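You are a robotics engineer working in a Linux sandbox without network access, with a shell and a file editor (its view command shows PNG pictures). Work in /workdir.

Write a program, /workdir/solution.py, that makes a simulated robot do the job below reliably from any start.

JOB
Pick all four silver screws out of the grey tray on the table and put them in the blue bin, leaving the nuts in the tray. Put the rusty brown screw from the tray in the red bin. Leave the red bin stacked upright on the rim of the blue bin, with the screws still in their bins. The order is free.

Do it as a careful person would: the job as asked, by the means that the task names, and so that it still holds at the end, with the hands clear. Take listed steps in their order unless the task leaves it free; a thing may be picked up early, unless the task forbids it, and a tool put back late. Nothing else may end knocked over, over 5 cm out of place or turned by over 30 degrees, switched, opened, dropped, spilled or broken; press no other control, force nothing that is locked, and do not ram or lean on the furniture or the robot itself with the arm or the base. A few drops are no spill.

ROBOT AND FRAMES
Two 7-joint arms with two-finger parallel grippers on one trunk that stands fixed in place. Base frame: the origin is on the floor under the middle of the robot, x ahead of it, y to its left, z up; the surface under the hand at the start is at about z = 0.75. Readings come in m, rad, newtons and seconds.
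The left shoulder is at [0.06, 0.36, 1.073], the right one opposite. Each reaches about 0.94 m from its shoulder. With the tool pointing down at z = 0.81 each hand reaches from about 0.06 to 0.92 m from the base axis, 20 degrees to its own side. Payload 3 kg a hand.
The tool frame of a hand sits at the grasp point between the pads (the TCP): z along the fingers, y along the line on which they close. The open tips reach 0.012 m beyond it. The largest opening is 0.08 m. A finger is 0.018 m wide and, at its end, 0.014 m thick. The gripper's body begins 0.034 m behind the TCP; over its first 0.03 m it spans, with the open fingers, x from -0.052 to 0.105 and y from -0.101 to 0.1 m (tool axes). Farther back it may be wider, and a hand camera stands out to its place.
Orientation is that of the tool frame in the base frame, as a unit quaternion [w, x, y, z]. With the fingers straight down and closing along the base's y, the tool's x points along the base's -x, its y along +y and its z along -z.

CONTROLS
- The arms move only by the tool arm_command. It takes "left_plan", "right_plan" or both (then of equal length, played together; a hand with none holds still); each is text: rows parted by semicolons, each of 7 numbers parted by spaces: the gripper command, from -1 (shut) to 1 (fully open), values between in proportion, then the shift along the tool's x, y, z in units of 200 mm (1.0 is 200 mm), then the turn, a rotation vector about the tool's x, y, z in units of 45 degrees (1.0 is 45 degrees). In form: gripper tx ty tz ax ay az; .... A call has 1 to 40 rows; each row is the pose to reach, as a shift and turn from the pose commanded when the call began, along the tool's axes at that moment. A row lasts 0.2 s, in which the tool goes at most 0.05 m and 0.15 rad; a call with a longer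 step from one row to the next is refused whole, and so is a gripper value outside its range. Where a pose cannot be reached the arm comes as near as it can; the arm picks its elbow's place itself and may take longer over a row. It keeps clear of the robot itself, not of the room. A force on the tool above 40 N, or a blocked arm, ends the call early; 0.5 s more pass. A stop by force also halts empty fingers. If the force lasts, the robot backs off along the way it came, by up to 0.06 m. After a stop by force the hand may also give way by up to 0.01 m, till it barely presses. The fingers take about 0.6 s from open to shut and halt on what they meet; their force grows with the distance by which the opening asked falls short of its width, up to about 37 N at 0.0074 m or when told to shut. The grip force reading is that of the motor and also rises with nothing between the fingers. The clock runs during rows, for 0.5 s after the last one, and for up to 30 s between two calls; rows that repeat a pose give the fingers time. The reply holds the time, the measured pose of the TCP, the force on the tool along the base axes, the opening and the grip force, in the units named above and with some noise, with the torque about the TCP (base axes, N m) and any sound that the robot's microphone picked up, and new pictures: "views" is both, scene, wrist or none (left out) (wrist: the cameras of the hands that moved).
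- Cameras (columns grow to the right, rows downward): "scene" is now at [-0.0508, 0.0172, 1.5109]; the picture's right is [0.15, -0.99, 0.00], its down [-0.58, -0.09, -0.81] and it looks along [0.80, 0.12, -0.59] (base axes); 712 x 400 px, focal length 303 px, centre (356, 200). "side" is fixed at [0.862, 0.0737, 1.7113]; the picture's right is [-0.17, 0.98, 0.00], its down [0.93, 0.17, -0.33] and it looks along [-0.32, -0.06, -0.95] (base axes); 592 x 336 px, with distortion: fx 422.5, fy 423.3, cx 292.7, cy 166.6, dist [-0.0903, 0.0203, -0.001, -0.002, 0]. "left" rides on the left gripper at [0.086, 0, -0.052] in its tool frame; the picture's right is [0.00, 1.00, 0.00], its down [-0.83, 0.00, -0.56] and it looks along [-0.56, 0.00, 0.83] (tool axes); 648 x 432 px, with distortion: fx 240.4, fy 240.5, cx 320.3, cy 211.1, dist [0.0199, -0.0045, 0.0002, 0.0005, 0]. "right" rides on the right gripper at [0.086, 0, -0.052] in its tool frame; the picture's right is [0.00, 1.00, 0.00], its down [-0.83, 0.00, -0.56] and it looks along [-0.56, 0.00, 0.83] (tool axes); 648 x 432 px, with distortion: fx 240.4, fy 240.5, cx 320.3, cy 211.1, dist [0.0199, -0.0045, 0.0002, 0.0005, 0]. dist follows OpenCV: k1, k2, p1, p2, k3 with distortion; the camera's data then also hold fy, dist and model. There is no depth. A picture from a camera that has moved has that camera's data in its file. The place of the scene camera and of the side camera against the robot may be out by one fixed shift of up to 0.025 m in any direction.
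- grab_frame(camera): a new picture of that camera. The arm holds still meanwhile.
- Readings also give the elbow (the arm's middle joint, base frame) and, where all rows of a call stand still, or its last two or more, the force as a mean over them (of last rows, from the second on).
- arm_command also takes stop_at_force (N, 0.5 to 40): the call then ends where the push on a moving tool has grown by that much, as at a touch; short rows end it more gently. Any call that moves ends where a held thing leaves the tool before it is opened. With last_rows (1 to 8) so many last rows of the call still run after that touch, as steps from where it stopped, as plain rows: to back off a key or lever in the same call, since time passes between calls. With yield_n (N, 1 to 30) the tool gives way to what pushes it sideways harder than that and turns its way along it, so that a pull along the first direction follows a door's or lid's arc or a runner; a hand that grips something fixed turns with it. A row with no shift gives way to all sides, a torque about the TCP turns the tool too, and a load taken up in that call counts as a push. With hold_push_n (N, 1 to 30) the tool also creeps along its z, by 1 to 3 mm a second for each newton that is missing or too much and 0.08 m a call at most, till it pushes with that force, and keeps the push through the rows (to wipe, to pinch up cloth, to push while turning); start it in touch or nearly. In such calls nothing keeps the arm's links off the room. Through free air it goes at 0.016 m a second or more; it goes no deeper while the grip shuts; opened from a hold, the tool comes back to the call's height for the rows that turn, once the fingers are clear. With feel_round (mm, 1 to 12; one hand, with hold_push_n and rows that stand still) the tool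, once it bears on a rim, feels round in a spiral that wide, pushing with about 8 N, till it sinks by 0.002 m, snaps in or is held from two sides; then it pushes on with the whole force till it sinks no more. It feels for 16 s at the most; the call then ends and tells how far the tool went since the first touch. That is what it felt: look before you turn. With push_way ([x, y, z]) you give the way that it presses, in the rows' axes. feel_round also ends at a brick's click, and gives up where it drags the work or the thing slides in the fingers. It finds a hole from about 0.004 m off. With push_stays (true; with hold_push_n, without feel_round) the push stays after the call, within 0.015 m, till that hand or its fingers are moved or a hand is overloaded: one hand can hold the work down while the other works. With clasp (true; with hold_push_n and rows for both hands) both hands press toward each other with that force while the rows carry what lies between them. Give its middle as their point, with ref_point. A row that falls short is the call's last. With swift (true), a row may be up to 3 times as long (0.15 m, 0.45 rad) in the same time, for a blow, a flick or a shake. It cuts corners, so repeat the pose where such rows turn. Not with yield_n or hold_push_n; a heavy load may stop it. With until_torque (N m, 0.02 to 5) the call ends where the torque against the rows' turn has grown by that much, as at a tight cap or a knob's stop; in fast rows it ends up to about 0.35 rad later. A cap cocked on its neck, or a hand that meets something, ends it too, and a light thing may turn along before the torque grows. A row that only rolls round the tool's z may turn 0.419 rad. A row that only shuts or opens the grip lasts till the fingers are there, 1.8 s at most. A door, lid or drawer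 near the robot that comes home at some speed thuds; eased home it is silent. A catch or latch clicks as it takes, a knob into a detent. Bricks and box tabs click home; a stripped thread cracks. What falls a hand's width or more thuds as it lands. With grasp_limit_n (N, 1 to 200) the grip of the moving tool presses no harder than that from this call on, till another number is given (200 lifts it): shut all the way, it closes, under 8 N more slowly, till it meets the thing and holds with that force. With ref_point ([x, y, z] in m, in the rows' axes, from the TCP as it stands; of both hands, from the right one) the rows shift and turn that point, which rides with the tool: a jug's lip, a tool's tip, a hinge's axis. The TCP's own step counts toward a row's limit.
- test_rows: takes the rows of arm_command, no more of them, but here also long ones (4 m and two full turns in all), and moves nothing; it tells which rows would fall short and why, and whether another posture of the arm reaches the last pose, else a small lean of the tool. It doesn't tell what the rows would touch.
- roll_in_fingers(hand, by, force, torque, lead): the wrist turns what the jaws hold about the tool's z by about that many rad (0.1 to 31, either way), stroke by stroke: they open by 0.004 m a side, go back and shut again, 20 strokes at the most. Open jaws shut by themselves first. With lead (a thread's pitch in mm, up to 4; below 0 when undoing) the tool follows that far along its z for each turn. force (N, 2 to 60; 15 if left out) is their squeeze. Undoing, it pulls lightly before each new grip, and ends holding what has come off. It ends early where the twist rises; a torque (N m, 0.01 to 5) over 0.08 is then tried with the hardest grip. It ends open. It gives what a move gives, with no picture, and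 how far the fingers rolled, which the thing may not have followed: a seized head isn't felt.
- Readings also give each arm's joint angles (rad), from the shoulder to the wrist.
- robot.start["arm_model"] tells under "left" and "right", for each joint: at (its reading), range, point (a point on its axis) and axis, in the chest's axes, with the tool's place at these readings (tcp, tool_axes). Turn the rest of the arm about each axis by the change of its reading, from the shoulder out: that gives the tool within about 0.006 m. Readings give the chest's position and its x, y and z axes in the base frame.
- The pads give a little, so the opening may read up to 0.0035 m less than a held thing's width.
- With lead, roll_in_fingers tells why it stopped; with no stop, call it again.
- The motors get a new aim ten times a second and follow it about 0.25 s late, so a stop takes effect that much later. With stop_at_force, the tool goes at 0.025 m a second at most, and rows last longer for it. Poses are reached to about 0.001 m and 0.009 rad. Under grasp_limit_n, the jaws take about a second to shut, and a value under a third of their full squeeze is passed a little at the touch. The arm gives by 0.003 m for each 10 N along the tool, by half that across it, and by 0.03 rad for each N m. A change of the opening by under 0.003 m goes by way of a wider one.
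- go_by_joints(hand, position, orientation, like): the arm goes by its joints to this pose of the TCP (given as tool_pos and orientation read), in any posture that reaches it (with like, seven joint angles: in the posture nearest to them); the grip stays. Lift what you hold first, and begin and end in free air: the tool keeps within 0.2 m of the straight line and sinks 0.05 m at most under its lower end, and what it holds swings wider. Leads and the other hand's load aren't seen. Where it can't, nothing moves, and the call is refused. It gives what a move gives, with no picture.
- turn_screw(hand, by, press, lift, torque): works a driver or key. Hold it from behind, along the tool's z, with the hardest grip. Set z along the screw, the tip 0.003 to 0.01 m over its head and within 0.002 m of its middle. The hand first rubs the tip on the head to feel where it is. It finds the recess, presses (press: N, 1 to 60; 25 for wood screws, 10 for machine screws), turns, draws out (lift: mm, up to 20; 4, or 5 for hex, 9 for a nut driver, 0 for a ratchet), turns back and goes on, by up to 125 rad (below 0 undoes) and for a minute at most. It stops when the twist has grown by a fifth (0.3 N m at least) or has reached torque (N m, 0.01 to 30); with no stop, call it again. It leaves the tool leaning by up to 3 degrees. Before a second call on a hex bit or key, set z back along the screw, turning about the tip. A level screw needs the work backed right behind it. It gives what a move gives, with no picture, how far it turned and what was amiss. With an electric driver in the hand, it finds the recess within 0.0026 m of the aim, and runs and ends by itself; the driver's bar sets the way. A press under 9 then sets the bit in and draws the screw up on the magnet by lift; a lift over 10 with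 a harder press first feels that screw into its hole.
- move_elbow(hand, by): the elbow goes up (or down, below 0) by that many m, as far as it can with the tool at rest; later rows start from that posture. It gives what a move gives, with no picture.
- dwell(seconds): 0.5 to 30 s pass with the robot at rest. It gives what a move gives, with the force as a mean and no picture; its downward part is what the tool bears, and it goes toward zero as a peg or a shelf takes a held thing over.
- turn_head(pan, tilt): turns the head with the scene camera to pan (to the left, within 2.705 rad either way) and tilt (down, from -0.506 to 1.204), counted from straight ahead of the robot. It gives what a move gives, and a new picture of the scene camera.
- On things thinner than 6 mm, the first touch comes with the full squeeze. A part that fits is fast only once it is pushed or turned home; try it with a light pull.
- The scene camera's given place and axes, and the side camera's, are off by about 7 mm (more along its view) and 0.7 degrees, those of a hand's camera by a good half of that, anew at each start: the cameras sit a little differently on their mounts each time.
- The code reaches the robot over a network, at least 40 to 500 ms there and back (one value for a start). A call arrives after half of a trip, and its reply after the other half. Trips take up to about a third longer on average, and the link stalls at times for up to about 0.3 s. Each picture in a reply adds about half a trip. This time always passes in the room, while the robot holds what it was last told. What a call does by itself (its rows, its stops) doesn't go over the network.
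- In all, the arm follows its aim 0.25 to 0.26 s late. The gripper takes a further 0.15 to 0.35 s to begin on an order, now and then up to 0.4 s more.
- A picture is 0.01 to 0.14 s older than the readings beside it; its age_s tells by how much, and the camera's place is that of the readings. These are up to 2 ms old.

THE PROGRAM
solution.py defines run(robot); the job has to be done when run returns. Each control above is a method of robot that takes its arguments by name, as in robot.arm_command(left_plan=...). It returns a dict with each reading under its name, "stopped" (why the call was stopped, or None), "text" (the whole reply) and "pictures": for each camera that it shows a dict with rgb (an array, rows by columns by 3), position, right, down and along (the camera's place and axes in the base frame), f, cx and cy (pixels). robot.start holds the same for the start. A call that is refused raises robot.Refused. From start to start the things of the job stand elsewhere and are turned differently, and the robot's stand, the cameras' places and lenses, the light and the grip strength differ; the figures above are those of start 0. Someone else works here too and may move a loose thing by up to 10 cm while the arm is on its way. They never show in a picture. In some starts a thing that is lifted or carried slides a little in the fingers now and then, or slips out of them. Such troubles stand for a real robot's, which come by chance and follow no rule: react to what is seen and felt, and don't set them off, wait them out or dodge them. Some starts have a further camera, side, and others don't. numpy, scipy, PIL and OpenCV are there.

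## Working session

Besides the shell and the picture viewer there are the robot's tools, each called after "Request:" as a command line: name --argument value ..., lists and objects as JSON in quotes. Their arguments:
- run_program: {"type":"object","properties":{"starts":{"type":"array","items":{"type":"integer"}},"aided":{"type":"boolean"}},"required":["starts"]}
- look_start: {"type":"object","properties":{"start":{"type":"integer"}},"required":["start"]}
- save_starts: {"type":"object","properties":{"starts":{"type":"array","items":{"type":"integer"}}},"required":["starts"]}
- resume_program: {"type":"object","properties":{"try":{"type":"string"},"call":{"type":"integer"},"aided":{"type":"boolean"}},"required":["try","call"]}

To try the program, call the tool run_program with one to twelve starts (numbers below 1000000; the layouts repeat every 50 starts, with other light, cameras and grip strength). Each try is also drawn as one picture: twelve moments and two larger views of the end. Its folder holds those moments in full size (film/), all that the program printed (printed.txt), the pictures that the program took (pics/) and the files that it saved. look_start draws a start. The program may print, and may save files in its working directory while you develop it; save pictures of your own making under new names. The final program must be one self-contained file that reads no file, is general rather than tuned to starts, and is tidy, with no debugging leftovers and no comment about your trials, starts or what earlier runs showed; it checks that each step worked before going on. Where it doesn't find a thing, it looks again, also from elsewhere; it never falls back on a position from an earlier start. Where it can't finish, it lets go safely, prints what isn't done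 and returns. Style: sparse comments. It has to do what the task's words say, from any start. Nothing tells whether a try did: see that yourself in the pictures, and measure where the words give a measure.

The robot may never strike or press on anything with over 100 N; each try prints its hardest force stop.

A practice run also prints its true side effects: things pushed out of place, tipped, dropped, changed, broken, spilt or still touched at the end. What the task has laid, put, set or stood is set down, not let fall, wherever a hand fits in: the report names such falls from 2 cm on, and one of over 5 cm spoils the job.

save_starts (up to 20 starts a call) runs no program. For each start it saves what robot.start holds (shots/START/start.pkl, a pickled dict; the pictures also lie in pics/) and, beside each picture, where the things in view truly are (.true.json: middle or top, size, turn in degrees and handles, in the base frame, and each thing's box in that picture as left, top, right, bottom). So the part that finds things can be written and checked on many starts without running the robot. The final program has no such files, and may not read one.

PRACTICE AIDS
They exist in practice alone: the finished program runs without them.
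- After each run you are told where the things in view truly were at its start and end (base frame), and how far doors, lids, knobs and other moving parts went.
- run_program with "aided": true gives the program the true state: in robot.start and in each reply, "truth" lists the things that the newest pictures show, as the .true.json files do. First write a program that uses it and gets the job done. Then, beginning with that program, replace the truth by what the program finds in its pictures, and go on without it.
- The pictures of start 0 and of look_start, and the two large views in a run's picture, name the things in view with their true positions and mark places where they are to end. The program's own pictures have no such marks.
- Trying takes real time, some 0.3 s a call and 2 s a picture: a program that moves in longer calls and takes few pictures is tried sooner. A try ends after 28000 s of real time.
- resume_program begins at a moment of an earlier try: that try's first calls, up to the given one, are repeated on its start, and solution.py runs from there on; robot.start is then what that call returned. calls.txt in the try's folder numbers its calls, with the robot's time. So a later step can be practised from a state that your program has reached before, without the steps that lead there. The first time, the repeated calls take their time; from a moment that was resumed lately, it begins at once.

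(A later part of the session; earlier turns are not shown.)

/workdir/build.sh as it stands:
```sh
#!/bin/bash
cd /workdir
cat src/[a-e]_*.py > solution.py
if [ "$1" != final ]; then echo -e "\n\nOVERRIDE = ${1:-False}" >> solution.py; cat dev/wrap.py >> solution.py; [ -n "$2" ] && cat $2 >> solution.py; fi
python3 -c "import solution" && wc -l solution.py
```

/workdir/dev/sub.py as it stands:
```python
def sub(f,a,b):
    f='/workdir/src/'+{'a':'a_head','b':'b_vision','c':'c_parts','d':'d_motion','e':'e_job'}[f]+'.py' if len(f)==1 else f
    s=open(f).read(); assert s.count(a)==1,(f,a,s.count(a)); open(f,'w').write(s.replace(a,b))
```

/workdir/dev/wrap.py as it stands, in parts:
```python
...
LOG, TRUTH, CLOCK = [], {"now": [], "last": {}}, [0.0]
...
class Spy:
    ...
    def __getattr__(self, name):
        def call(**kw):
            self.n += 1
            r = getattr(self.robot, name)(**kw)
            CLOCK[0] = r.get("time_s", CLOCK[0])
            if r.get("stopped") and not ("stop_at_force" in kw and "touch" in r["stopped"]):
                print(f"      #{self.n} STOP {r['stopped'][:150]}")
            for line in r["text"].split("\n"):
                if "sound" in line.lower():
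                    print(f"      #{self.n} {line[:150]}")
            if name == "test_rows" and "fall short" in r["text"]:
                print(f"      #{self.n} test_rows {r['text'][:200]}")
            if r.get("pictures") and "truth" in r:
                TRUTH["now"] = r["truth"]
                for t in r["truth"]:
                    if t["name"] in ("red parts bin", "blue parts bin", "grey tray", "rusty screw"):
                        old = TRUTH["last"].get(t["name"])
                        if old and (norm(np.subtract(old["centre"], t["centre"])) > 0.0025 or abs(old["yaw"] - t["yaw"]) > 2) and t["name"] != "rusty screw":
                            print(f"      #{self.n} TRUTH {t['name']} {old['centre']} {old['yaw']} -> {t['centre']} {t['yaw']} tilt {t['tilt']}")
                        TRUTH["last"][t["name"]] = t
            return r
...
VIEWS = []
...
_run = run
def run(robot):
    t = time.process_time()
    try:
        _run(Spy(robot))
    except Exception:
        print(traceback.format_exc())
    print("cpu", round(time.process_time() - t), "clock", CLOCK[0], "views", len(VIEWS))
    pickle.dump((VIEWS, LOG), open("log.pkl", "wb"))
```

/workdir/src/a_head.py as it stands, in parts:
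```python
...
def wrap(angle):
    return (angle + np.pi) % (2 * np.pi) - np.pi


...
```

```bash
cd /workdir && grep -v "find \|locate" runs/008_start0/printed.txt | cut -c1-200 | head -60
```

```text
    calibrate left () -> [-0.0005  0.0018  0.0003 -0.0015  0.0002  0.0043]
    calibrate right () -> [-0.0016 -0.0036 -0.0018  0.0014  0.001   0.0028]
[38s] survey ()
    scan (v9, v10, v11) nuts 1 | lying/silver/0@[ 0.81  -0.159]:0.71 err 2.0 | standing/silver/0@[ 0.762 -0.16 ]:0.67 err 2.6 | standing/silver/0@[ 0.7   -0.039]:0.67 err 1.1 | lying/silver/0@[ 0.689 
[61s] pick (lying/silver/0@[ 0.81  -0.159]:0.71)
    plan_pick  (lying/silver/0@[ 0.81  -0.159]:0.71) -> (right, hold(open 0.016, along -0.002))
    scan (v12, v13) nuts 0 | standing/silver/0@[ 0.761 -0.16 ]:0.82 err 2.1 | lying/silver/0@[ 0.811 -0.16 ]:0.72 err 3.3
    plan_pick  (lying/silver/0@[ 0.811 -0.16 ]:0.72) -> (right, hold(open 0.016, along -0.002))
    scan (v14) nuts 0 | lying/silver/0@[ 0.809 -0.158]:0.80 err 0.8
      #41 STOP stopped in row 1 (right hand): the force on the tool changed by as much as was asked; the commanded pose now lies on the row's line, as far along as t
    feel right ([ 0.8066 -0.1567  0.8252] yaw 180.0 p/r -0.0/-6.0) -> True at [ 0.8067 -0.1587  0.8287] yaw 180.0 p/r -0.1/-6.0
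    set_grip right (0) -> 0.0045
[84s] deposit (right, blue bin)
    refine blue bin (v16) step [0.486  0.7249 0.     0.     0.     3.2276] share 0.90
    feel right ([0.6697 0.1504 0.7897] yaw -177.4 p/r 10.0/-7.9, 3) -> False at [0.6717 0.1523 0.7892] yaw -177.5 p/r 9.9/-7.9
    set_grip right (0.0220) -> 0.0223
[98s] pick (standing/silver/0@[ 0.762 -0.16 ]:0.67)
    plan_pick  (standing/silver/0@[ 0.762 -0.16 ]:0.67) -> (right, hold(open 0.022, along -0.008))
    scan (v17, v18) nuts 0 | standing/silver/0@[ 0.762 -0.159]:0.73 err 1.2
    plan_pick  (standing/silver/0@[ 0.762 -0.159]:0.73) -> (left, hold(open 0.022, along -0.008))
    scan (v19) nuts 0 | standing/silver/0@[ 0.76  -0.158]:0.91 err 1.4 | standing/silver/0@[ 0.768 -0.159]:0.52 err 6.7 | standing/silver/0@[ 0.776 -0.16 ]:0.41 FALSE
    feel left ([ 0.7608 -0.1555  0.8421] yaw 180.0 p/r 22.0/-11.1) -> False at [ 0.7597 -0.1554  0.8418] yaw 179.7 p/r 22.1/-11.2
    set_grip left (0) -> 0.0048
[131s] deposit (left, blue bin)
    refine blue bin (v21) step [-0.414  -0.4437  0.      0.      0.     -2.5759] share 0.97
    feel left ([0.6761 0.2156 0.7833] yaw -177.5 p/r -0.0/-0.0, 3) -> False at [0.6764 0.2137 0.784 ] yaw -177.5 p/r 0.1/-0.0
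    set_grip left (0.0220) -> 0.022
[145s] pick (standing/silver/0@[ 0.7   -0.039]:0.67)
    plan_pick  (standing/silver/0@[ 0.7   -0.039]:0.67) -> (left, hold(open 0.022, along -0.008))
    scan (v22, v23) nuts 0 | standing/silver/0@[ 0.701 -0.039]:0.80 err 0.4 | lying/rusty/0@[ 0.689 -0.099]:0.70 err 1.2
    plan_pick  (standing/silver/0@[ 0.701 -0.039]:0.80) -> (left, hold(open 0.022, along -0.008))
    scan (v24) nuts 0 | standing/silver/0@[ 0.702 -0.039]:0.93 err 0.6 | standing/silver/0@[ 0.695 -0.043]:0.42 FALSE
    feel left ([ 0.7018 -0.0393  0.8357] yaw 30.0 p/r -0.0/-1.5) -> False at [ 0.7021 -0.0375  0.8346] yaw 29.9 p/r 0.1/-1.6
    set_grip left (0) -> 0.0046
[165s] deposit (left, blue bin)
    refine blue bin (v26) step [-0.3693 -0.078   0.      0.      0.      6.7688] share 0.92
    feel left ([0.662  0.2144 0.783 ] yaw 2.5 p/r -0.0/-0.0, 3) -> False at [0.6617 0.2136 0.7824] yaw 2.3 p/r 0.0/0.1
    set_grip left (0.0220) -> 0.0218
[178s] pick (lying/silver/0@[ 0.689 -0.16 ]:0.66)
    plan_pick  (lying/silver/0@[ 0.689 -0.16 ]:0.66) -> (left, hold(open 0.016, along -0.002))
    scan (v27, v28) nuts 0 | lying/silver/0@[ 0.689 -0.159]:0.76 err 0.6
    plan_pick  (lying/silver/0@[ 0.689 -0.159]:0.76) -> (left, hold(open 0.016, along -0.002))
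    scan (v29) nuts 0 | lying/silver/0@[ 0.69  -0.159]:0.84 err 0.8
      #111 STOP stopped in row 1 (left hand): the force on the tool changed by as much as was asked; the commanded pose now lies on the row's line, as far along as th
    feel left ([ 0.6876 -0.1577  0.8252] yaw 180.0 p/r -0.0/-6.0) -> True at [ 0.6879 -0.1579  0.8286] yaw -179.9 p/r -0.0/-5.8
    set_grip left (0) -> 0.0043
[201s] deposit (left, blue bin)
    refine blue bin (v31) step [-0.4507 -0.1026  0.      0.      0.     -3.1869] share 0.96
    feel left ([0.6761 0.2158 0.7832] yaw -177.4 p/r -0.0/-0.0, 3) -> False at [0.6774 0.2142 0.7833] yaw -177.6 p/r -0.3/0.0
    set_grip left (0.0220) -> 0.0225
[215s] pick (lying/rusty/0@[ 0.689 -0.099]:0.54)
    plan_pick  (lying/rusty/0@[ 0.689 -0.099]:0.54) -> (left, hold(open 0.016, along -0.002))
    scan (v32, v33) nuts 0 | lying/rusty/0@[ 0.69  -0.098]:0.77 err 0.6
    plan_pick  (lying/rusty/0@[ 0.69  -0.098]:0.77) -> (left, hold(open 0.016, along -0.002))
    scan (v34) nuts 0 | lying/rusty/0@[ 0.689 -0.099]:0.76 err 1.8
      #134 STOP stopped in row 1 (left hand): the force on the tool changed by as much as was asked; the commanded pose now lies on the row's line, as far along as th
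    feel left ([ 0.6866 -0.099   0.823 ] yaw -0.0 p/r -0.0/0.0) -> True at [ 0.6877 -0.0994  0.8262] yaw -0.1 p/r -0.0/0.0
    set_grip left (0) -> 0.0047
[236s] deposit (left, red bin)
    refine red bin (v36) step [-0.7444 -0.1151  0.      0.      0.     -5.9451] share 0.92
```

View /workdir/runs/008_start0/film.png

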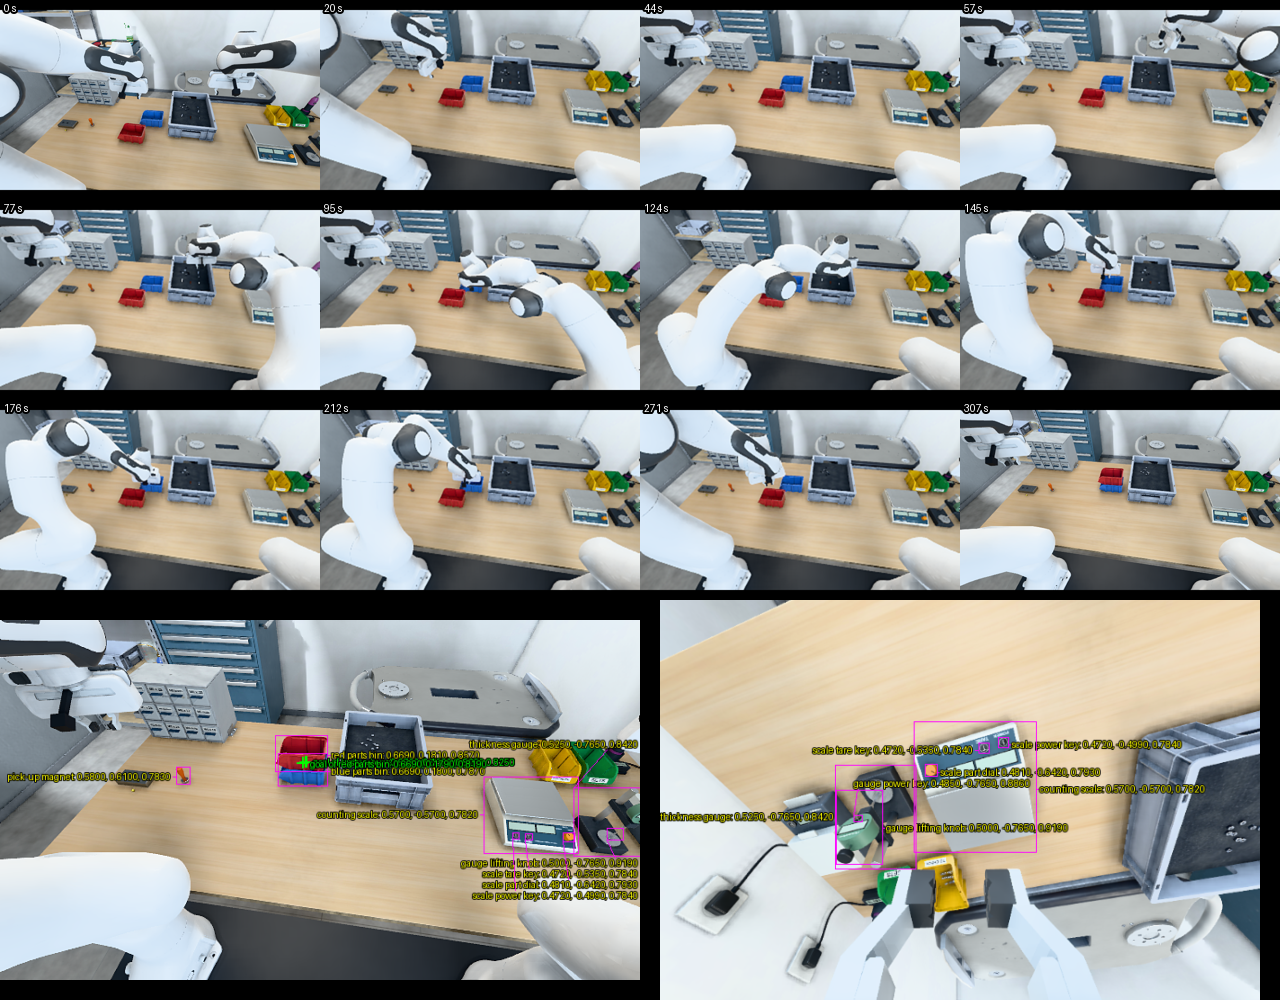

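```bash
cd /workdir && python3 - <<'EOF'
import sys; sys.path.insert(0,'dev')
from sub import sub
sub('dev/wrap.py','''    t = time.process_time()
    try:
        _run(Spy(robot))
    except Exception:
        print(traceback.format_exc())
    print("cpu", round(time.process_time() - t), "clock", CLOCK[0], "views", len(VIEWS))
''','''    import contextlib
    t = time.process_time()
    with open("trace.txt", "w") as f, contextlib.redirect_stdout(f):
        try:
            _run(Spy(robot))
        except Exception:
            print(traceback.format_exc())
    print("|".join(l.strip()[:70] for l in open("trace.txt") if l[0] not in " [")[-400:])
    print("cpu", round(time.process_time() - t), "views", len(VIEWS))
''')
sub('dev/wrap.py','''not ("stop_at_force" in kw and "touch" in r["stopped"])''','''"as much as was asked" not in r["stopped"]''')
EOF
./build.sh True
```

```text
1260 solution.py
```

Request:
run_program --starts '[1,2,4,5,6,7,8,11,12,13]' --aided true

```text
start 1: the program ran to its end; ended at 321 s after 194 calls; force stops 0; side effects: none; picture: runs/009_start1/film.png
truly, at the start (base frame, m): button head screw middle [0.656, 0.01, 0.826], turned -90.0 degrees; blue parts bin middle [0.645, 0.199, 0.787], turned 111.0 degrees; button head screw middle [0.644, -0.11, 0.819], turned -90.0 degrees; button head screw middle [0.716, -0.11, 0.826], turned -90.0 degrees; button head screw middle [0.764, -0.11, 0.819], turned -90.0 degrees; rusty screw middle [0.644, -0.05, 0.819], turned -90.0 degrees; red parts bin middle [0.343, 0.007, 0.787], turned 169.0 degrees; blue bin's stacking rim top [0.644, 0.199, 0.819], turned 111.0 degrees; grey tray middle [0.706, -0.05, 0.809], turned -90.0 degrees; foam insert middle [0.706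, -0.05, 0.784], turned -90.0 degrees; hex nut middle [0.741, -0.037, 0.817], turned -71.0 degrees; hex nut middle [0.732, -0.018, 0.817], turned -105.0 degrees; hex nut middle [0.758, -0.035, 0.817], turned -48.0 degrees; hex nut middle [0.763, -0.024, 0.817], turned -85.0 degrees; hex nut middle [0.754, 0.007, 0.817], turned -62.0 degrees; hex nut middle [0.783, -0.009, 0.82], turned -139.0 degrees
truly, at the end (base frame, m): blue parts bin middle [0.645, 0.198, 0.787], turned 111.0 degrees; rusty screw middle [0.667, 0.193, 0.827], turned -169.0 degrees; red parts bin middle [0.644, 0.198, 0.857], turned 111.0 degrees; blue bin's stacking rim top [0.644, 0.198, 0.819], turned 111.0 degrees; gauge lifting knob middle [0.5, -0.815, 0.919], slid to -0.0 (shut 0.0, open 0.025); scale power key middle [0.472, -0.549, 0.784], slid to -0.0 (shut 0.0, open 0.002); scale tare key middle [0.472, -0.585, 0.784], slid to -0.0 (shut 0.0, open 0.002); gauge power key middle [0.485, -0.815, 0.886], slid to -0.0 (shut 0.0, open 0.002); scale part dial middle [0.481, -0.692, 0.793], turned to -45.0 degrees (shut -45.0, open 45.0); counting scale middle [0.57, -0.62, 0.782], turned -90.0 degrees; pick-up magnet middle [0.58, 0.56, 0.783], turned -90.0 degrees; thickness gauge middle [0.525, -0.815, 0.842], turned -90.0 degrees; tapped test plate middle [0.56, 0.74, 0.76], turned -90.0 degrees
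truly, parts that move: scale power key slides from 0 (shut) to 2 (open) mm: -0 at the start, -0 to -0 on the way, -0 at the end; scale tare key slides from 0 (shut) to 2 (open) mm: -0 at the start, -0 to -0 on the way, -0 at the end; scale part dial turns from -45 (shut) to 45 (open) degrees: -45 at the start, -45 to -45 on the way, -45 at the end; gauge lifting knob slides from 0 (shut) to 25 (open) mm: -0 at the start, -0 to -0 on the way, -0 at the end; gauge power key slides from 0 (shut) to 2 (open) mm: -0 at the start, -0 to -0 on the way, -0 at the end
ledge True 0.06842499912536647|seated True 0.06890419025548976|stack 0.8418604651162791 [ 0.0003 -0.0025 -0.0005 -0.0258 -0.029   0.0
cpu 24 views 45

start 2: the program ran to its end; ended at 367 s after 230 calls; force stops 0; side effects: none; picture: runs/009_start2/film.png
truly, at the start (base frame, m): button head screw middle [0.75, -0.171, 0.826], turned -90.0 degrees; blue parts bin middle [0.657, 0.02, 0.787], turned 89.0 degrees; button head screw middle [0.738, -0.291, 0.819], turned -90.0 degrees; button head screw middle [0.81, -0.291, 0.826], turned -90.0 degrees; button head screw middle [0.858, -0.291, 0.819], turned -90.0 degrees; rusty screw middle [0.738, -0.231, 0.819], turned -90.0 degrees; red parts bin middle [0.422, 0.045, 0.787], turned 139.0 degrees; blue bin's stacking rim top [0.656, 0.02, 0.819], turned 89.0 degrees; scale power key middle [0.522, -0.599, 0.784], slid to -0.0 (shut 0.0, open 0.002); scale tare key middle [0.522, -0.635, 0.784], slid to -0.0 (shut 0.0, open 0.002); grey tray middle [0.8, -0.231, 0.809], turned -90.0 degrees; foam insert middle [0.8, -0.231, 0.784], turned -90.0 degrees; hex nut middle [0.835, -0.218, 0.817], turned -71.0 degrees; hex nut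 middle [0.826, -0.199, 0.817], turned -105.0 degrees; hex nut middle [0.852, -0.216, 0.817], turned -48.0 degrees; hex nut middle [0.857, -0.205, 0.817], turned -85.0 degrees
truly, at the end (base frame, m): blue parts bin middle [0.657, 0.018, 0.787], turned 89.0 degrees; button head screw middle [0.674, 0.036, 0.757], turned -142.0 degrees; button head screw middle [0.664, 0.026, 0.757], turned -93.0 degrees; button head screw middle [0.677, 0.009, 0.757], turned -19.0 degrees; rusty screw middle [0.671, 0.033, 0.827], turned 0.0 degrees; red parts bin middle [0.657, 0.018, 0.857], turned 89.0 degrees; blue bin's stacking rim top [0.656, 0.018, 0.819], turned 89.0 degrees; scale power key middle [0.522, -0.599, 0.784], slid to -0.0 (shut 0.0, open 0.002); scale tare key middle [0.522, -0.635, 0.784], slid to -0.0 (shut 0.0, open 0.002); gauge lifting knob middle [0.55, -0.865, 0.919], slid to -0.0 (shut 0.0, open 0.025); scale part dial middle [0.531, -0.742, 0.793], turned to -45.0 degrees (shut -45.0, open 45.0); gauge power key middle [0.535, -0.865, 0.886], slid to -0.0 (shut 0.0, open 0.002); counting scale middle [0.62, -0.67, 0.782], turned -90.0 degrees; pick-up magnet middle [0.63, 0.51, 0.783], turned -90.0 degrees; tapped test plate middle [0.61, 0.69, 0.76], turned -90.0 degrees
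truly, parts that move: scale power key slides from 0 (shut) to 2 (open) mm: -0 at the start, -0 to -0 on the way, -0 at the end; scale tare key slides from 0 (shut) to 2 (open) mm: -0 at the start, -0 to -0 on the way, -0 at the end; gauge lifting knob slides from 0 (shut) to 25 (open) mm: -0 at the start, -0 to -0 on the way, -0 at the end; scale part dial turns from -45 (shut) to 45 (open) degrees: -45 at the start, -45 to -45 on the way, -45 at the end; gauge power key slides from 0 (shut) to 2 (open) mm: -0 at the start, -0 to -0 on the way, -0 at the end
the right arm fell short|the right arm fell short|the screw has moved|ledge True 0.0686150150120116|seated True 0.06870708345124753|stack 0.8340336134453782 [ 0.0007 -0.0021 -0.0007  0.0097 -0.0252 -0.0
cpu 30 views 57

start 4: the program ran to its end; ended at 398 s after 222 calls; force stops 0; side effects: none; picture: runs/009_start4/film.png
truly, at the start (base frame, m): button head screw middle [0.7, -0.023, 0.826], turned -90.0 degrees; blue parts bin middle [0.827, 0.224, 0.787], turned -156.0 degrees; button head screw middle [0.688, -0.143, 0.819], turned -90.0 degrees; button head screw middle [0.76, -0.143, 0.826], turned -90.0 degrees; button head screw middle [0.808, -0.143, 0.819], turned -90.0 degrees; rusty screw middle [0.688, -0.083, 0.819], turned -90.0 degrees; red parts bin middle [0.349, 0.09, 0.787], turned -46.0 degrees; blue bin's stacking rim top [0.827, 0.223, 0.819], turned -156.0 degrees; top right small parts cabinet drawer middle [0.893, 0.546, 0.944], slid to 0.0 (shut 0.0, open 0.125); grey tray middle [0.75, -0.083, 0.809], turned -90.0 degrees; hex nut middle [0.776, -0.051, 0.817], turned -105.0 degrees; foam insert middle [0.75, -0.083, 0.784], turned -90.0 degrees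; hex nut middle [0.785, -0.07, 0.817], turned -71.0 degrees; pick-up magnet middle [0.58, 0.56, 0.783], turned -90.0 degrees; hex nut middle [0.802, -0.068, 0.817], turned -48.0 degrees; hex nut middle [0.807, -0.057, 0.817], turned -85.0 degrees
truly, at the end (base frame, m): blue parts bin middle [0.825, 0.223, 0.787], turned -156.0 degrees; rusty screw middle [0.815, 0.24, 0.827], turned 128.0 degrees; red parts bin middle [0.826, 0.223, 0.857], turned -156.0 degrees; blue bin's stacking rim top [0.826, 0.222, 0.819], turned -156.0 degrees; gauge lifting knob middle [0.5, -0.815, 0.919], slid to -0.0 (shut 0.0, open 0.025); scale power key middle [0.472, -0.549, 0.784], slid to -0.0 (shut 0.0, open 0.002); scale tare key middle [0.472, -0.585, 0.784], slid to -0.0 (shut 0.0, open 0.002); gauge power key middle [0.486, -0.815, 0.886], slid to -0.0 (shut 0.0, open 0.002); scale part dial middle [0.481, -0.692, 0.793], turned to -45.0 degrees (shut -45.0, open 45.0); counting scale middle [0.57, -0.62, 0.782], turned -90.0 degrees; pick-up magnet middle [0.58, 0.56, 0.783], turned -90.0 degrees; thickness gauge middle [0.525, -0.815, 0.842], turned -90.0 degrees; tapped test plate middle [0.56, 0.74, 0.76], turned -90.0 degrees
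truly, parts that move: top right small parts cabinet drawer slides from 0 (shut) to 125 (open) mm: 0 at the start, 0 to 0 on the way, 0 at the end; gauge lifting knob slides from 0 (shut) to 25 (open) mm: -0 at the start, -0 to -0 on the way, -0 at the end; scale power key slides from 0 (shut) to 2 (open) mm: -0 at the start, -0 to -0 on the way, -0 at the end; scale tare key slides from 0 (shut) to 2 (open) mm: -0 at the start, -0 to -0 on the way, -0 at the end; scale part dial turns from -45 (shut) to 45 (open) degrees: -45 at the start, -45 to -45 on the way, -45 at the end; middle right small parts cabinet drawer slides from 0 (shut) to 125 (open) mm: 0 at the start, 0 to 0 on the way, 0 at the end; bottom right small parts cabinet drawer slides from 0 (shut) to 125 (open) mm: 0 at the start, 0 to 0 on the way, 0 at the end; top third small parts cabinet drawer slides from 0 (shut) to 125 (open) mm: 0 at the start, 0 to 0 on the way, 0 at the end
ledge True 0.0689314184395744|seated True 0.06909999999999994|stack 0.9730941704035875 [-0.0011  0.0015 -0.0003 -0.0079 -0.0028  0.0
cpu 27 views 54

start 5: the program ran to its end; ended at 513 s after 295 calls; force stops 0; side effects: none; picture: runs/009_start5/film.png
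truly, at the start (base frame, m): button head screw middle [0.7, -0.074, 0.826], turned -90.0 degrees; blue parts bin middle [0.761, 0.164, 0.787], turned -119.0 degrees; button head screw middle [0.688, -0.194, 0.819], turned -90.0 degrees; button head screw middle [0.76, -0.194, 0.826], turned -90.0 degrees; button head screw middle [0.808, -0.194, 0.819], turned -90.0 degrees; rusty screw middle [0.688, -0.134, 0.819], turned -90.0 degrees; red parts bin middle [0.264, 0.131, 0.787], turned 27.0 degrees; blue bin's stacking rim top [0.762, 0.164, 0.819], turned -119.0 degrees; grey tray middle [0.75, -0.134, 0.809], turned -90.0 degrees; hex nut middle [0.785, -0.121, 0.817], turned -71.0 degrees; foam insert middle [0.75, -0.134, 0.784], turned -90.0 degrees; hex nut middle [0.776, -0.102, 0.817], turned -105.0 degrees; hex nut middle [0.802, -0.119, 0.817], turned -48.0 degrees; hex nut middle [0.807, -0.108, 0.817], turned -85.0 degrees; hex nut middle [0.798, -0.077, 0.817], turned -62.0 degrees; scale power key middle [0.472, -0.499, 0.784], slid to -0.0 (shut 0.0, open 0.002)
truly, at the end (base frame, m): blue parts bin middle [0.76, 0.163, 0.787], turned -118.0 degrees; rusty screw middle [0.75, 0.174, 0.827], turned 152.0 degrees; red parts bin middle [0.761, 0.163, 0.857], turned -118.0 degrees; blue bin's stacking rim top [0.761, 0.163, 0.819], turned -118.0 degrees; gauge lifting knob middle [0.5, -0.765, 0.919], slid to -0.0 (shut 0.0, open 0.025); gauge power key middle [0.485, -0.765, 0.886], slid to -0.0 (shut 0.0, open 0.002); scale tare key middle [0.472, -0.535, 0.784], slid to -0.0 (shut 0.0, open 0.002); scale part dial middle [0.481, -0.642, 0.793], turned to -45.0 degrees (shut -45.0, open 45.0); scale power key middle [0.472, -0.499, 0.784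], slid to -0.0 (shut 0.0, open 0.002); counting scale middle [0.57, -0.57, 0.782], turned -90.0 degrees; thickness gauge middle [0.525, -0.765, 0.842], turned -90.0 degrees; pick-up magnet middle [0.58, 0.61, 0.783], turned -90.0 degrees
truly, parts that move: scale power key slides from 0 (shut) to 2 (open) mm: -0 at the start, -0 to -0 on the way, -0 at the end; gauge lifting knob slides from 0 (shut) to 25 (open) mm: -0 at the start, -0 to -0 on the way, -0 at the end; scale tare key slides from 0 (shut) to 2 (open) mm: -0 at the start, -0 to -0 on the way, -0 at the end; scale part dial turns from -45 (shut) to 45 (open) degrees: -45 at the start, -45 to -45 on the way, -45 at the end; middle right small parts cabinet drawer slides from 0 (shut) to 125 (open) mm: 0 at the start, 0 to 0 on the way, 0 at the end; bottom right small parts cabinet drawer slides from 0 (shut) to 125 (open) mm: 0 at the start, 0 to 0 on the way, 0 at the end; gauge power key slides from 0 (shut) to 2 (open) mm: -0 at the start, -0 to -0 on the way, -0 at the end
the fingers met the red bin's rim|the fingers met the red bin's rim|the red bin has moved|ledge True 0.06776220104015583|seated True 0.0681053201733751|stack 0.5074946466809421 [ 0.0008  0.0033 -0.0034  0.0194 -0.0391  0.0
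cpu 49 views 81

start 6: the program ran to its end; ended at 561 s after 318 calls; force stops 0; side effects: none; picture: runs/009_start6/film.png
truly, at the start (base frame, m): button head screw middle [0.7, 0.098, 0.826], turned -90.0 degrees; blue parts bin middle [0.739, 0.35, 0.787], turned -164.0 degrees; button head screw middle [0.688, -0.022, 0.819], turned -90.0 degrees; button head screw middle [0.76, -0.022, 0.826], turned -90.0 degrees; button head screw middle [0.808, -0.022, 0.819], turned -90.0 degrees; rusty screw middle [0.688, 0.038, 0.819], turned -90.0 degrees; red parts bin middle [0.265, 0.182, 0.787], turned -111.0 degrees; blue bin's stacking rim top [0.739, 0.349, 0.819], turned -164.0 degrees; pick-up magnet middle [0.58, 0.56, 0.783], turned -90.0 degrees; grey tray middle [0.75, 0.038, 0.809], turned -90.0 degrees; hex nut middle [0.785, 0.051, 0.817], turned -71.0 degrees; foam insert middle [0.75, 0.038, 0.784], turned -90.0 degrees; hex nut middle [0.776, 0.07, 0.817], turned -105.0 degrees; hex nut middle [0.802, 0.053, 0.817], turned -48.0 degrees; hex nut middle [0.807, 0.064, 0.817], turned -85.0 degrees; top right small parts cabinet drawer middle [0.893, 0.546, 0.944], slid to 0.0 (shut 0.0, open 0.125)
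truly, at the end (base frame, m): blue parts bin middle [0.739, 0.35, 0.787], turned -164.0 degrees; button head screw middle [0.747, 0.383, 0.757], turned -97.0 degrees; button head screw middle [0.76, -0.023, 0.826], turned -90.0 degrees; button head screw middle [0.702, 0.38, 0.757], turned 131.0 degrees; rusty screw middle [0.689, 0.038, 0.819], turned -90.0 degrees; red parts bin middle [0.265, 0.182, 0.787], turned -111.0 degrees; blue bin's stacking rim top [0.739, 0.349, 0.819], turned -164.0 degrees; gauge lifting knob middle [0.5, -0.815, 0.919], slid to -0.0 (shut 0.0, open 0.025); scale power key middle [0.472, -0.549, 0.784], slid to -0.0 (shut 0.0, open 0.002); scale tare key middle [0.472, -0.585, 0.784], slid to -0.0 (shut 0.0, open 0.002); gauge power key middle [0.485, -0.815, 0.886], slid to -0.0 (shut 0.0, open 0.002); scale part dial middle [0.481, -0.692, 0.793], turned to -45.0 degrees (shut -45.0, open 45.0); counting scale middle [0.57, -0.62, 0.782], turned -90.0 degrees; pick-up magnet middle [0.58, 0.56, 0.783], turned -90.0 degrees; thickness gauge middle [0.525, -0.815, 0.842], turned -90.0 degrees
truly, parts that move: top right small parts cabinet drawer slides from 0 (shut) to 125 (open) mm: 0 at the start, 0 to 0 on the way, 0 at the end; gauge lifting knob slides from 0 (shut) to 25 (open) mm: -0 at the start, -0 to -0 on the way, -0 at the end; scale power key slides from 0 (shut) to 2 (open) mm: -0 at the start, -0 to -0 on the way, -0 at the end; scale tare key slides from 0 (shut) to 2 (open) mm: -0 at the start, -0 to -0 on the way, -0 at the end; scale part dial turns from -45 (shut) to 45 (open) degrees: -45 at the start, -45 to -45 on the way, -45 at the end; middle right small parts cabinet drawer slides from 0 (shut) to 125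 (open) mm: 0 at the start, 0 to 0 on the way, 0 at the end; top third small parts cabinet drawer slides from 0 (shut) to 125 (open) mm: 0 at the start, 0 to 0 on the way, 0 at the end; bottom right small parts cabinet drawer slides from 0 (shut) to 125 (open) mm: 0 at the start, 0 to 0 on the way, 0 at the end
ld of the screw|no hand can take hold of the screw|no hand can take hold of the screw|no hand can take hold of the screw|no hand can take hold of the screw|no hand can take hold of the screw|no hand can take hold of the screw|no hand can take hold of the screw|no hand can take hold of the screw|no hand can take hold of the screw|no hand can take hold of the screw|no hand can take hold of the screw
cpu 69 views 99

start 7: the program ran to its end; ended at 369 s after 212 calls; force stops 0; side effects: none; picture: runs/009_start7/film.png
truly, at the start (base frame, m): button head screw middle [0.634, 0.01, 0.826], turned -90.0 degrees; blue parts bin middle [0.74, 0.249, 0.787], turned -68.0 degrees; button head screw middle [0.622, -0.11, 0.819], turned -90.0 degrees; button head screw middle [0.694, -0.11, 0.826], turned -90.0 degrees; button head screw middle [0.742, -0.11, 0.819], turned -90.0 degrees; rusty screw middle [0.622, -0.05, 0.819], turned -90.0 degrees; red parts bin middle [0.292, 0.263, 0.787], turned 8.0 degrees; blue bin's stacking rim top [0.741, 0.25, 0.819], turned -68.0 degrees; hex nut middle [0.719, -0.037, 0.817], turned -71.0 degrees; hex nut middle [0.71, -0.018, 0.817], turned -105.0 degrees; hex nut middle [0.736, -0.035, 0.817], turned -48.0 degrees; hex nut middle [0.741, -0.024, 0.817], turned -85.0 degrees; grey tray middle [0.684, -0.05, 0.809], turned -90.0 degrees; hex nut middle [0.732, 0.007, 0.817], turned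 -62.0 degrees; hex nut middle [0.761, -0.009, 0.82], turned -139.0 degrees; foam insert middle [0.684, -0.05, 0.784], turned -90.0 degrees
truly, at the end (base frame, m): blue parts bin middle [0.741, 0.248, 0.787], turned -68.0 degrees; rusty screw middle [0.72, 0.234, 0.827], turned -156.0 degrees; red parts bin middle [0.739, 0.247, 0.857], turned -68.0 degrees; blue bin's stacking rim top [0.742, 0.249, 0.819], turned -68.0 degrees; scale power key middle [0.522, -0.549, 0.784], slid to -0.0 (shut 0.0, open 0.002); gauge lifting knob middle [0.55, -0.815, 0.919], slid to -0.0 (shut 0.0, open 0.025); scale tare key middle [0.522, -0.585, 0.784], slid to -0.0 (shut 0.0, open 0.002); gauge power key middle [0.535, -0.815, 0.886], slid to -0.0 (shut 0.0, open 0.002); scale part dial middle [0.531, -0.692, 0.793], turned to -45.0 degrees (shut -45.0, open 45.0); counting scale middle [0.62, -0.62, 0.782], turned -90.0 degrees; pick-up magnet middle [0.63, 0.56, 0.783], turned -90.0 degrees; thickness gauge middle [0.575, -0.815, 0.842], turned -90.0 degrees
truly, parts that move: scale power key slides from 0 (shut) to 2 (open) mm: -0 at the start, -0 to -0 on the way, -0 at the end; scale tare key slides from 0 (shut) to 2 (open) mm: -0 at the start, -0 to -0 on the way, -0 at the end; scale part dial turns from -45 (shut) to 45 (open) degrees: -45 at the start, -45 to -45 on the way, -45 at the end; gauge lifting knob slides from 0 (shut) to 25 (open) mm: -0 at the start, -0 to -0 on the way, -0 at the end; top right small parts cabinet drawer slides from 0 (shut) to 125 (open) mm: 0 at the start, 0 to 0 on the way, 0 at the end; middle right small parts cabinet drawer slides from 0 (shut) to 125 (open) mm: 0 at the start, 0 to 0 on the way, 0 at the end; bottom right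 small parts cabinet drawer slides from 0 (shut) to 125 (open) mm: 0 at the start, 0 to 0 on the way, 0 at the end; top third small parts cabinet drawer slides from 0 (shut) to 125 (open) mm: 0 at the start, 0 to 0 on the way, 0 at the end
the left arm fell short|the left arm fell short|the left arm fell short|the hand met something over the blue bin|the left arm fell short|the left arm fell short|the left arm fell short|the left arm fell short|ledge True 0.06945608058249132|seated True 0.06990000000000009|stack 0.8347826086956521 [ 0.0037  0.002  -0.0004  0.0123 -0.0345  0.0
cpu 28 views 50

start 8: the program ran to its end; ended at 951 s after 541 calls; force stops 1, the hardest at 40 N; side effects: none; picture: runs/009_start8/film.png
truly, at the start (base frame, m): button head screw middle [0.7, 0.158, 0.826], turned -90.0 degrees; blue parts bin middle [0.777, 0.465, 0.787], turned -12.0 degrees; button head screw middle [0.688, 0.038, 0.819], turned -90.0 degrees; button head screw middle [0.76, 0.038, 0.826], turned -90.0 degrees; button head screw middle [0.808, 0.038, 0.819], turned -90.0 degrees; rusty screw middle [0.688, 0.098, 0.819], turned -90.0 degrees; red parts bin middle [0.398, 0.546, 0.787], turned 6.0 degrees; blue bin's stacking rim top [0.777, 0.466, 0.819], turned -12.0 degrees; pick-up magnet middle [0.58, 0.61, 0.783], turned -90.0 degrees; grey tray middle [0.75, 0.098, 0.809], turned -90.0 degrees; foam insert middle [0.75, 0.098, 0.784], turned -90.0 degrees; hex nut middle [0.776, 0.13, 0.817], turned -105.0 degrees; hex nut middle [0.785, 0.111, 0.817], turned -71.0 degrees; hex nut middle [0.802, 0.113, 0.817], turned -48.0 degrees; hex nut middle [0.807, 0.124, 0.817], turned -85.0 degrees; hex nut middle [0.798, 0.155, 0.817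], turned -62.0 degrees
truly, at the end (base frame, m): button head screw middle [0.766, 0.429, 0.765], turned 49.0 degrees; blue parts bin middle [0.777, 0.46, 0.787], turned -12.0 degrees; button head screw middle [0.78, 0.447, 0.757], turned 74.0 degrees; button head screw middle [0.773, 0.409, 0.762], turned -2.0 degrees; button head screw middle [0.399, 0.0, 0.754], turned -98.0 degrees; rusty screw middle [0.689, 0.098, 0.819], turned -90.0 degrees; red parts bin middle [0.398, 0.546, 0.787], turned 6.0 degrees; blue bin's stacking rim top [0.777, 0.462, 0.819], turned -12.0 degrees; gauge lifting knob middle [0.5, -0.765, 0.919], slid to -0.0 (shut 0.0, open 0.025); gauge power key middle [0.485, -0.765, 0.886], slid to -0.0 (shut 0.0, open 0.002); scale tare key middle [0.472, -0.535, 0.784], slid to -0.0 (shut 0.0, open 0.002); scale part dial middle [0.481, -0.642, 0.793], turned to -45.0 degrees (shut -45.0, open 45.0); scale power key middle [0.472, -0.499, 0.784], slid to -0.0 (shut 0.0, open 0.002); counting scale middle [0.57, -0.57, 0.782], turned -90.0 degrees; thickness gauge middle [0.525, -0.765, 0.842], turned -90.0 degrees; pick-up magnet middle [0.58, 0.61, 0.783], turned -90.0 degrees
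truly, parts that move: scale tare key slides from 0 (shut) to 2 (open) mm: -0 at the start, -0 to -0 on the way, -0 at the end; scale power key slides from 0 (shut) to 2 (open) mm: -0 at the start, -0 to -0 on the way, -0 at the end; gauge lifting knob slides from 0 (shut) to 25 (open) mm: -0 at the start, -0 to -0 on the way, -0 at the end; scale part dial turns from -45 (shut) to 45 (open) degrees: -45 at the start, -45 to -45 on the way, -45 at the end; top right small parts cabinet drawer slides from 0 (shut) to 125 (open) mm: 0 at the start, 0 to 0 on the way, 0 at the end; middle right small parts cabinet drawer slides from 0 (shut) to 125 (open) mm: 0 at the start, 0 to 0 on the way, 0 at the end; top third small parts cabinet drawer slides from 0 (shut) to 125 (open) mm: 0 at the start, 0 to 0 on the way, 0 at the end; middle third small parts cabinet drawer slides from 0 (shut) to 125 (open) mm: 0 at the start, 0 to 0 on the way, 0 at the end
e blue bin|the hand met something over the blue bin|the hand met something over the blue bin|no hand can take hold of the screw|no hand can take hold of the screw|no hand can take hold of the screw|the hand met something over the blue bin|the hand met something over the blue bin|the hand met something over the blue bin|Traceback (most recent call last):|<run_path>.Trouble: the left arm fell short|
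cpu 74 views 139

start 11: the program ran to its end; ended at 41 s after 21 calls; force stops 0; side effects: none; picture: runs/009_start11/film.png
truly, at the start (base frame, m): button head screw middle [0.653, -0.14, 0.826], turned -90.0 degrees; blue parts bin middle [0.707, 0.139, 0.787], turned 71.0 degrees; button head screw middle [0.641, -0.26, 0.819], turned -90.0 degrees; button head screw middle [0.713, -0.26, 0.826], turned -90.0 degrees; button head screw middle [0.761, -0.26, 0.819], turned -90.0 degrees; rusty screw middle [0.641, -0.2, 0.819], turned -90.0 degrees; red parts bin middle [0.501, 0.198, 0.787], turned -143.0 degrees; blue bin's stacking rim top [0.706, 0.14, 0.819], turned 71.0 degrees; hex nut middle [0.729, -0.168, 0.817], turned -105.0 degrees; grey tray middle [0.703, -0.2, 0.809], turned -90.0 degrees; hex nut middle [0.738, -0.187, 0.817], turned -71.0 degrees; foam insert middle [0.703, -0.2, 0.784], turned -90.0 degrees; hex nut middle [0.755, -0.185, 0.817], turned -48.0 degrees; hex nut middle [0.751, -0.143, 0.817], turned -62.0 degrees; hex nut middle [0.76, -0.174, 0.817], turned -85.0 degrees; hex nut middle [0.758, -0.128, 0.817], turned -39.0 degrees
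truly, at the end (base frame, m): button head screw middle [0.653, -0.14, 0.826], turned -90.0 degrees; blue parts bin middle [0.707, 0.139, 0.787], turned 71.0 degrees; button head screw middle [0.641, -0.26, 0.819], turned -90.0 degrees; button head screw middle [0.713, -0.26, 0.826], turned -90.0 degrees; button head screw middle [0.761, -0.26, 0.819], turned -90.0 degrees; rusty screw middle [0.641, -0.2, 0.819], turned -90.0 degrees; red parts bin middle [0.501, 0.198, 0.787], turned -143.0 degrees; blue bin's stacking rim top [0.706, 0.14, 0.819], turned 71.0 degrees; hex nut middle [0.758, -0.128, 0.817], turned -39.0 degrees; hex nut middle [0.751, -0.143, 0.817], turned -62.0 degrees; hex nut middle [0.78, -0.159, 0.82], turned -139.0 degrees; hex nut middle [0.729, -0.168, 0.817], turned -105.0 degrees; hex nut middle [0.76, -0.174, 0.817], turned -85.0 degrees; hex nut middle [0.815, -0.167, 0.817], turned -90.0 degrees; hex nut middle [0.755, -0.185, 0.817], turned -48.0 degrees; hex nut middle [0.738, -0.187, 0.817], turned -71.0 degrees
truly, parts that move: scale power key slides from 0 (shut) to 2 (open) mm: -0 at the start, -0 to -0 on the way, -0 at the end; scale tare key slides from 0 (shut) to 2 (open) mm: -0 at the start, -0 to -0 on the way, -0 at the end
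Traceback (most recent call last):|<run_path>.Trouble: the left arm fell short|
cpu 4 views 8

start 12: the program ran to its end; ended at 330 s after 183 calls; force stops 0; side effects: none; picture: runs/009_start12/film.png
truly, at the start (base frame, m): button head screw middle [0.7, -0.119, 0.826], turned -90.0 degrees; blue parts bin middle [0.695, 0.185, 0.787], turned 35.0 degrees; button head screw middle [0.688, -0.239, 0.819], turned -90.0 degrees; button head screw middle [0.76, -0.239, 0.826], turned -90.0 degrees; button head screw middle [0.808, -0.239, 0.819], turned -90.0 degrees; rusty screw middle [0.688, -0.179, 0.819], turned -90.0 degrees; red parts bin middle [0.391, 0.113, 0.787], turned 2.0 degrees; blue bin's stacking rim top [0.694, 0.186, 0.819], turned 35.0 degrees; scale power key middle [0.472, -0.499, 0.784], slid to -0.0 (shut 0.0, open 0.002); scale tare key middle [0.472, -0.535, 0.784], slid to -0.0 (shut 0.0, open 0.002); grey tray middle [0.75, -0.179, 0.809], turned -90.0 degrees; counting scale middle [0.57, -0.57, 0.782], turned -90.0 degrees; foam insert middle [0.75, -0.179, 0.784], turned -90.0 degrees; hex nut middle [0.776, -0.147, 0.817], turned -105.0 degrees; hex nut middle [0.785, -0.166, 0.817], turned -71.0 degrees
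truly, at the end (base frame, m): blue parts bin middle [0.693, 0.184, 0.787], turned 35.0 degrees; button head screw middle [0.73, 0.161, 0.757], turned -45.0 degrees; button head screw middle [0.71, 0.146, 0.757], turned 106.0 degrees; button head screw middle [0.709, 0.172, 0.757], turned -154.0 degrees; rusty screw middle [0.692, 0.18, 0.827], turned 133.0 degrees; red parts bin middle [0.692, 0.184, 0.857], turned 35.0 degrees; blue bin's stacking rim top [0.692, 0.185, 0.819], turned 35.0 degrees; gauge lifting knob middle [0.5, -0.765, 0.919], slid to -0.0 (shut 0.0, open 0.025); gauge power key middle [0.486, -0.765, 0.886], slid to -0.0 (shut 0.0, open 0.002); scale tare key middle [0.472, -0.535, 0.784], slid to -0.0 (shut 0.0, open 0.002); scale part dial middle [0.481, -0.642, 0.793], turned to -45.0 degrees (shut -45.0, open 45.0); scale power key middle [0.472, -0.499, 0.784], slid to -0.0 (shut 0.0, open 0.002); counting scale middle [0.57, -0.57, 0.782], turned -90.0 degrees; thickness gauge middle [0.525, -0.765, 0.842], turned -90.0 degrees; pick-up magnet middle [0.58, 0.61, 0.783], turned -90.0 degrees
truly, parts that move: scale power key slides from 0 (shut) to 2 (open) mm: -0 at the start, -0 to -0 on the way, -0 at the end; scale tare key slides from 0 (shut) to 2 (open) mm: -0 at the start, -0 to -0 on the way, -0 at the end; gauge lifting knob slides from 0 (shut) to 25 (open) mm: -0 at the start, -0 to -0 on the way, -0 at the end; scale part dial turns from -45 (shut) to 45 (open) degrees: -45 at the start, -45 to -45 on the way, -45 at the end; top right small parts cabinet drawer slides from 0 (shut) to 125 (open) mm: 0 at the start, 0 to 0 on the way, 0 at the end; gauge power key slides from 0 (shut) to 2 (open) mm: -0 at the start, -0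 to -0 on the way, -0 at the end
ledge True 0.06915880244733397|seated True 0.06908145919642616|stack 0.8605150214592274 [-0.0008 -0.0018 -0.0007  0.0007 -0.0147  0.0
cpu 21 views 45

start 13: the program ran to its end; ended at 346 s after 185 calls; force stops 0; side effects: none; picture: runs/009_start13/film.png
truly, at the start (base frame, m): button head screw middle [0.542, 0.01, 0.826], turned -90.0 degrees; blue parts bin middle [0.634, 0.315, 0.787], turned -43.0 degrees; button head screw middle [0.53, -0.11, 0.819], turned -90.0 degrees; button head screw middle [0.602, -0.11, 0.826], turned -90.0 degrees; button head screw middle [0.65, -0.11, 0.819], turned -90.0 degrees; rusty screw middle [0.53, -0.05, 0.819], turned -90.0 degrees; red parts bin middle [0.365, 0.278, 0.787], turned -103.0 degrees; blue bin's stacking rim top [0.635, 0.316, 0.819], turned -43.0 degrees; hex nut middle [0.627, -0.037, 0.817], turned -71.0 degrees; grey tray middle [0.592, -0.05, 0.809], turned -90.0 degrees; hex nut middle [0.618, -0.018, 0.817], turned -105.0 degrees; hex nut middle [0.644, -0.035, 0.817], turned -48.0 degrees; foam insert middle [0.592, -0.05, 0.784], turned -90.0 degrees; hex nut middle [0.649, -0.024, 0.817], turned -85.0 degrees; hex nut middle [0.64, 0.007, 0.817], turned -62.0 degrees; hex nut middle [0.669, -0.009, 0.82], turned -139.0 degrees
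truly, at the end (base frame, m): blue parts bin middle [0.629, 0.315, 0.787], turned -43.0 degrees; rusty screw middle [0.605, 0.306, 0.829], turned 27.0 degrees; red parts bin middle [0.63, 0.316, 0.859], turned -44.0 degrees; blue bin's stacking rim top [0.63, 0.316, 0.819], turned -43.0 degrees; gauge lifting knob middle [0.5, -0.815, 0.919], slid to -0.0 (shut 0.0, open 0.025); scale power key middle [0.472, -0.549, 0.784], slid to -0.0 (shut 0.0, open 0.002); scale tare key middle [0.472, -0.585, 0.784], slid to -0.0 (shut 0.0, open 0.002); gauge power key middle [0.486, -0.815, 0.886], slid to -0.0 (shut 0.0, open 0.002); scale part dial middle [0.481, -0.692, 0.793], turned to -45.0 degrees (shut -45.0, open 45.0); counting scale middle [0.57, -0.62, 0.782], turned -90.0 degrees; pick-up magnet middle [0.58, 0.56, 0.783], turned -90.0 degrees; thickness gauge middle [0.525, -0.815, 0.842], turned -90.0 degrees; tapped test plate middle [0.56, 0.74, 0.76], turned -90.0 degrees
truly, parts that move: scale power key slides from 0 (shut) to 2 (open) mm: -0 at the start, -0 to -0 on the way, -0 at the end; scale tare key slides from 0 (shut) to 2 (open) mm: -0 at the start, -0 to -0 on the way, -0 at the end; scale part dial turns from -45 (shut) to 45 (open) degrees: -45 at the start, -45 to -45 on the way, -45 at the end; gauge lifting knob slides from 0 (shut) to 25 (open) mm: -0 at the start, -0 to -0 on the way, -0 at the end; top right small parts cabinet drawer slides from 0 (shut) to 125 (open) mm: 0 at the start, 0 to 0 on the way, 0 at the end; middle right small parts cabinet drawer slides from 0 (shut) to 125 (open) mm: 0 at the start, 0 to 0 on the way, 0 at the end; bottom right small parts cabinet drawer slides from 0 (shut) to 125 (open) mm: 0 at the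 start, 0 to 0 on the way, 0 at the end; top third small parts cabinet drawer slides from 0 (shut) to 125 (open) mm: 0 at the start, 0 to 0 on the way, 0 at the end
the left arm fell short|ledge True 0.0679150914824732|seated True 0.07164218877958638|stack 0.841991341991342 [ 0.0002  0.0009  0.0024  0.0849 -0.0336 -0.00
cpu 24 views 45
```

```bash
cd /workdir; for s in 2 7 11 13; do echo == $s; grep -B3 -A1 "fell short\|met \|moved" runs/009_start$s/trace.txt | cut -c1-190 | head -24; done; tail -3 runs/009_start11/calls.txt | cut -c1-600
```

```text
== 2
    scan (v24) nuts 0 | lying/silver/0@[ 0.738 -0.293]:0.66 err 1.2
    feel right ([ 0.7468 -0.2919  0.8253] yaw 180.0 p/r -0.0/-6.0) -> True at [ 0.7477 -0.2917  0.8288] yaw 180.0 p/r 0.0/-6.0
    set_grip right (0) -> 0.0102
the right arm fell short
[151s] pick (lying/silver/0@[ 0.859 -0.292]:0.64)
--
    set_grip right (0) -> 0.0043
[221s] deposit (right, blue bin)
[221s] locate (blue bin, right)
the right arm fell short
[225s] deposit (right, blue bin)
--
    scan (v38, v39) nuts 0 | lying/rusty/0@[ 0.738 -0.235]:0.63 err 0.6
    plan_pick  (lying/rusty/0@[ 0.738 -0.235]:0.63) -> (right, hold(open 0.016, along -0.002))
    scan (v40) nuts 0 | 
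the screw has moved
[249s] survey ()
== 7
    set_grip left (0) -> 0.01
[100s] deposit (left, blue bin)
[100s] locate (blue bin, left)
the left arm fell short
[104s] deposit (left, blue bin)
[104s] locate (blue bin, left)
    find blue bin ((v15), [0.7407 0.2508 0.75  ] yaw -158.0 p/r -0.0/0.0) -> ([0.7414 0.251  0.75  ] yaw -158.5 p/r -0.0/0.0, 0.9691)
the left arm fell short
[110s] deposit (left, blue bin)
--
    set_grip left (0.0220) -> 0.0221
[156s] pick (standing/silver/0@[0.634 0.011]:0.62)
    plan_pick  (standing/silver/0@[0.634 0.011]:0.62) -> (left, hold(open 0.022, along -0.008))
the left arm fell short
[159s] pick (standing/silver/0@[0.634 0.011]:0.62)
--
    find blue bin ((v31), [0.7413 0.2509 0.75  ] yaw -158.5 p/r -0.0/0.0) -> ([0.739  0.2498 0.75  ] yaw -158.3 p/r -0.0/0.0, 0.7519)
    refine blue bin (v32) step [-0.422   0.7694  0.      0.      0.      9.0749] share 0.62
    feel left ([0.7085 0.229  0.7865] yaw 126.7 p/r -0.0/-0.0, 3) -> True at [0.7083 0.2291 0.7988] yaw 126.4 p/r -0.1/-0.1
the hand met something over the blue bin
[215s] deposit (left, blue bin)
--
    set_grip left (0.0220) -> 0.022
[226s] pick (lying/rusty/0@[ 0.622 -0.049]:0.47)
== 11
    if self.follow(self.route(goal)):
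       ~~~~~~~~~~~^^^^^^^^^^^^^^^^^^
  File "solution.py", line 693, in follow
    raise Trouble(f"the {self.side} arm fell short")
<run_path>.Trouble: the left arm fell short

== 13
    set_grip left (0.0220) -> 0.0219
[151s] pick (lying/silver/0@[ 0.529 -0.111]:0.74)
    plan_pick  (lying/silver/0@[ 0.529 -0.111]:0.74) -> (left, hold(open 0.016, along -0.002))
the left arm fell short
[157s] pick (lying/silver/0@[ 0.529 -0.111]:0.74)
19 34.8 s turn_head
20 35.1 s test_rows
21 40.8 s arm_command
```

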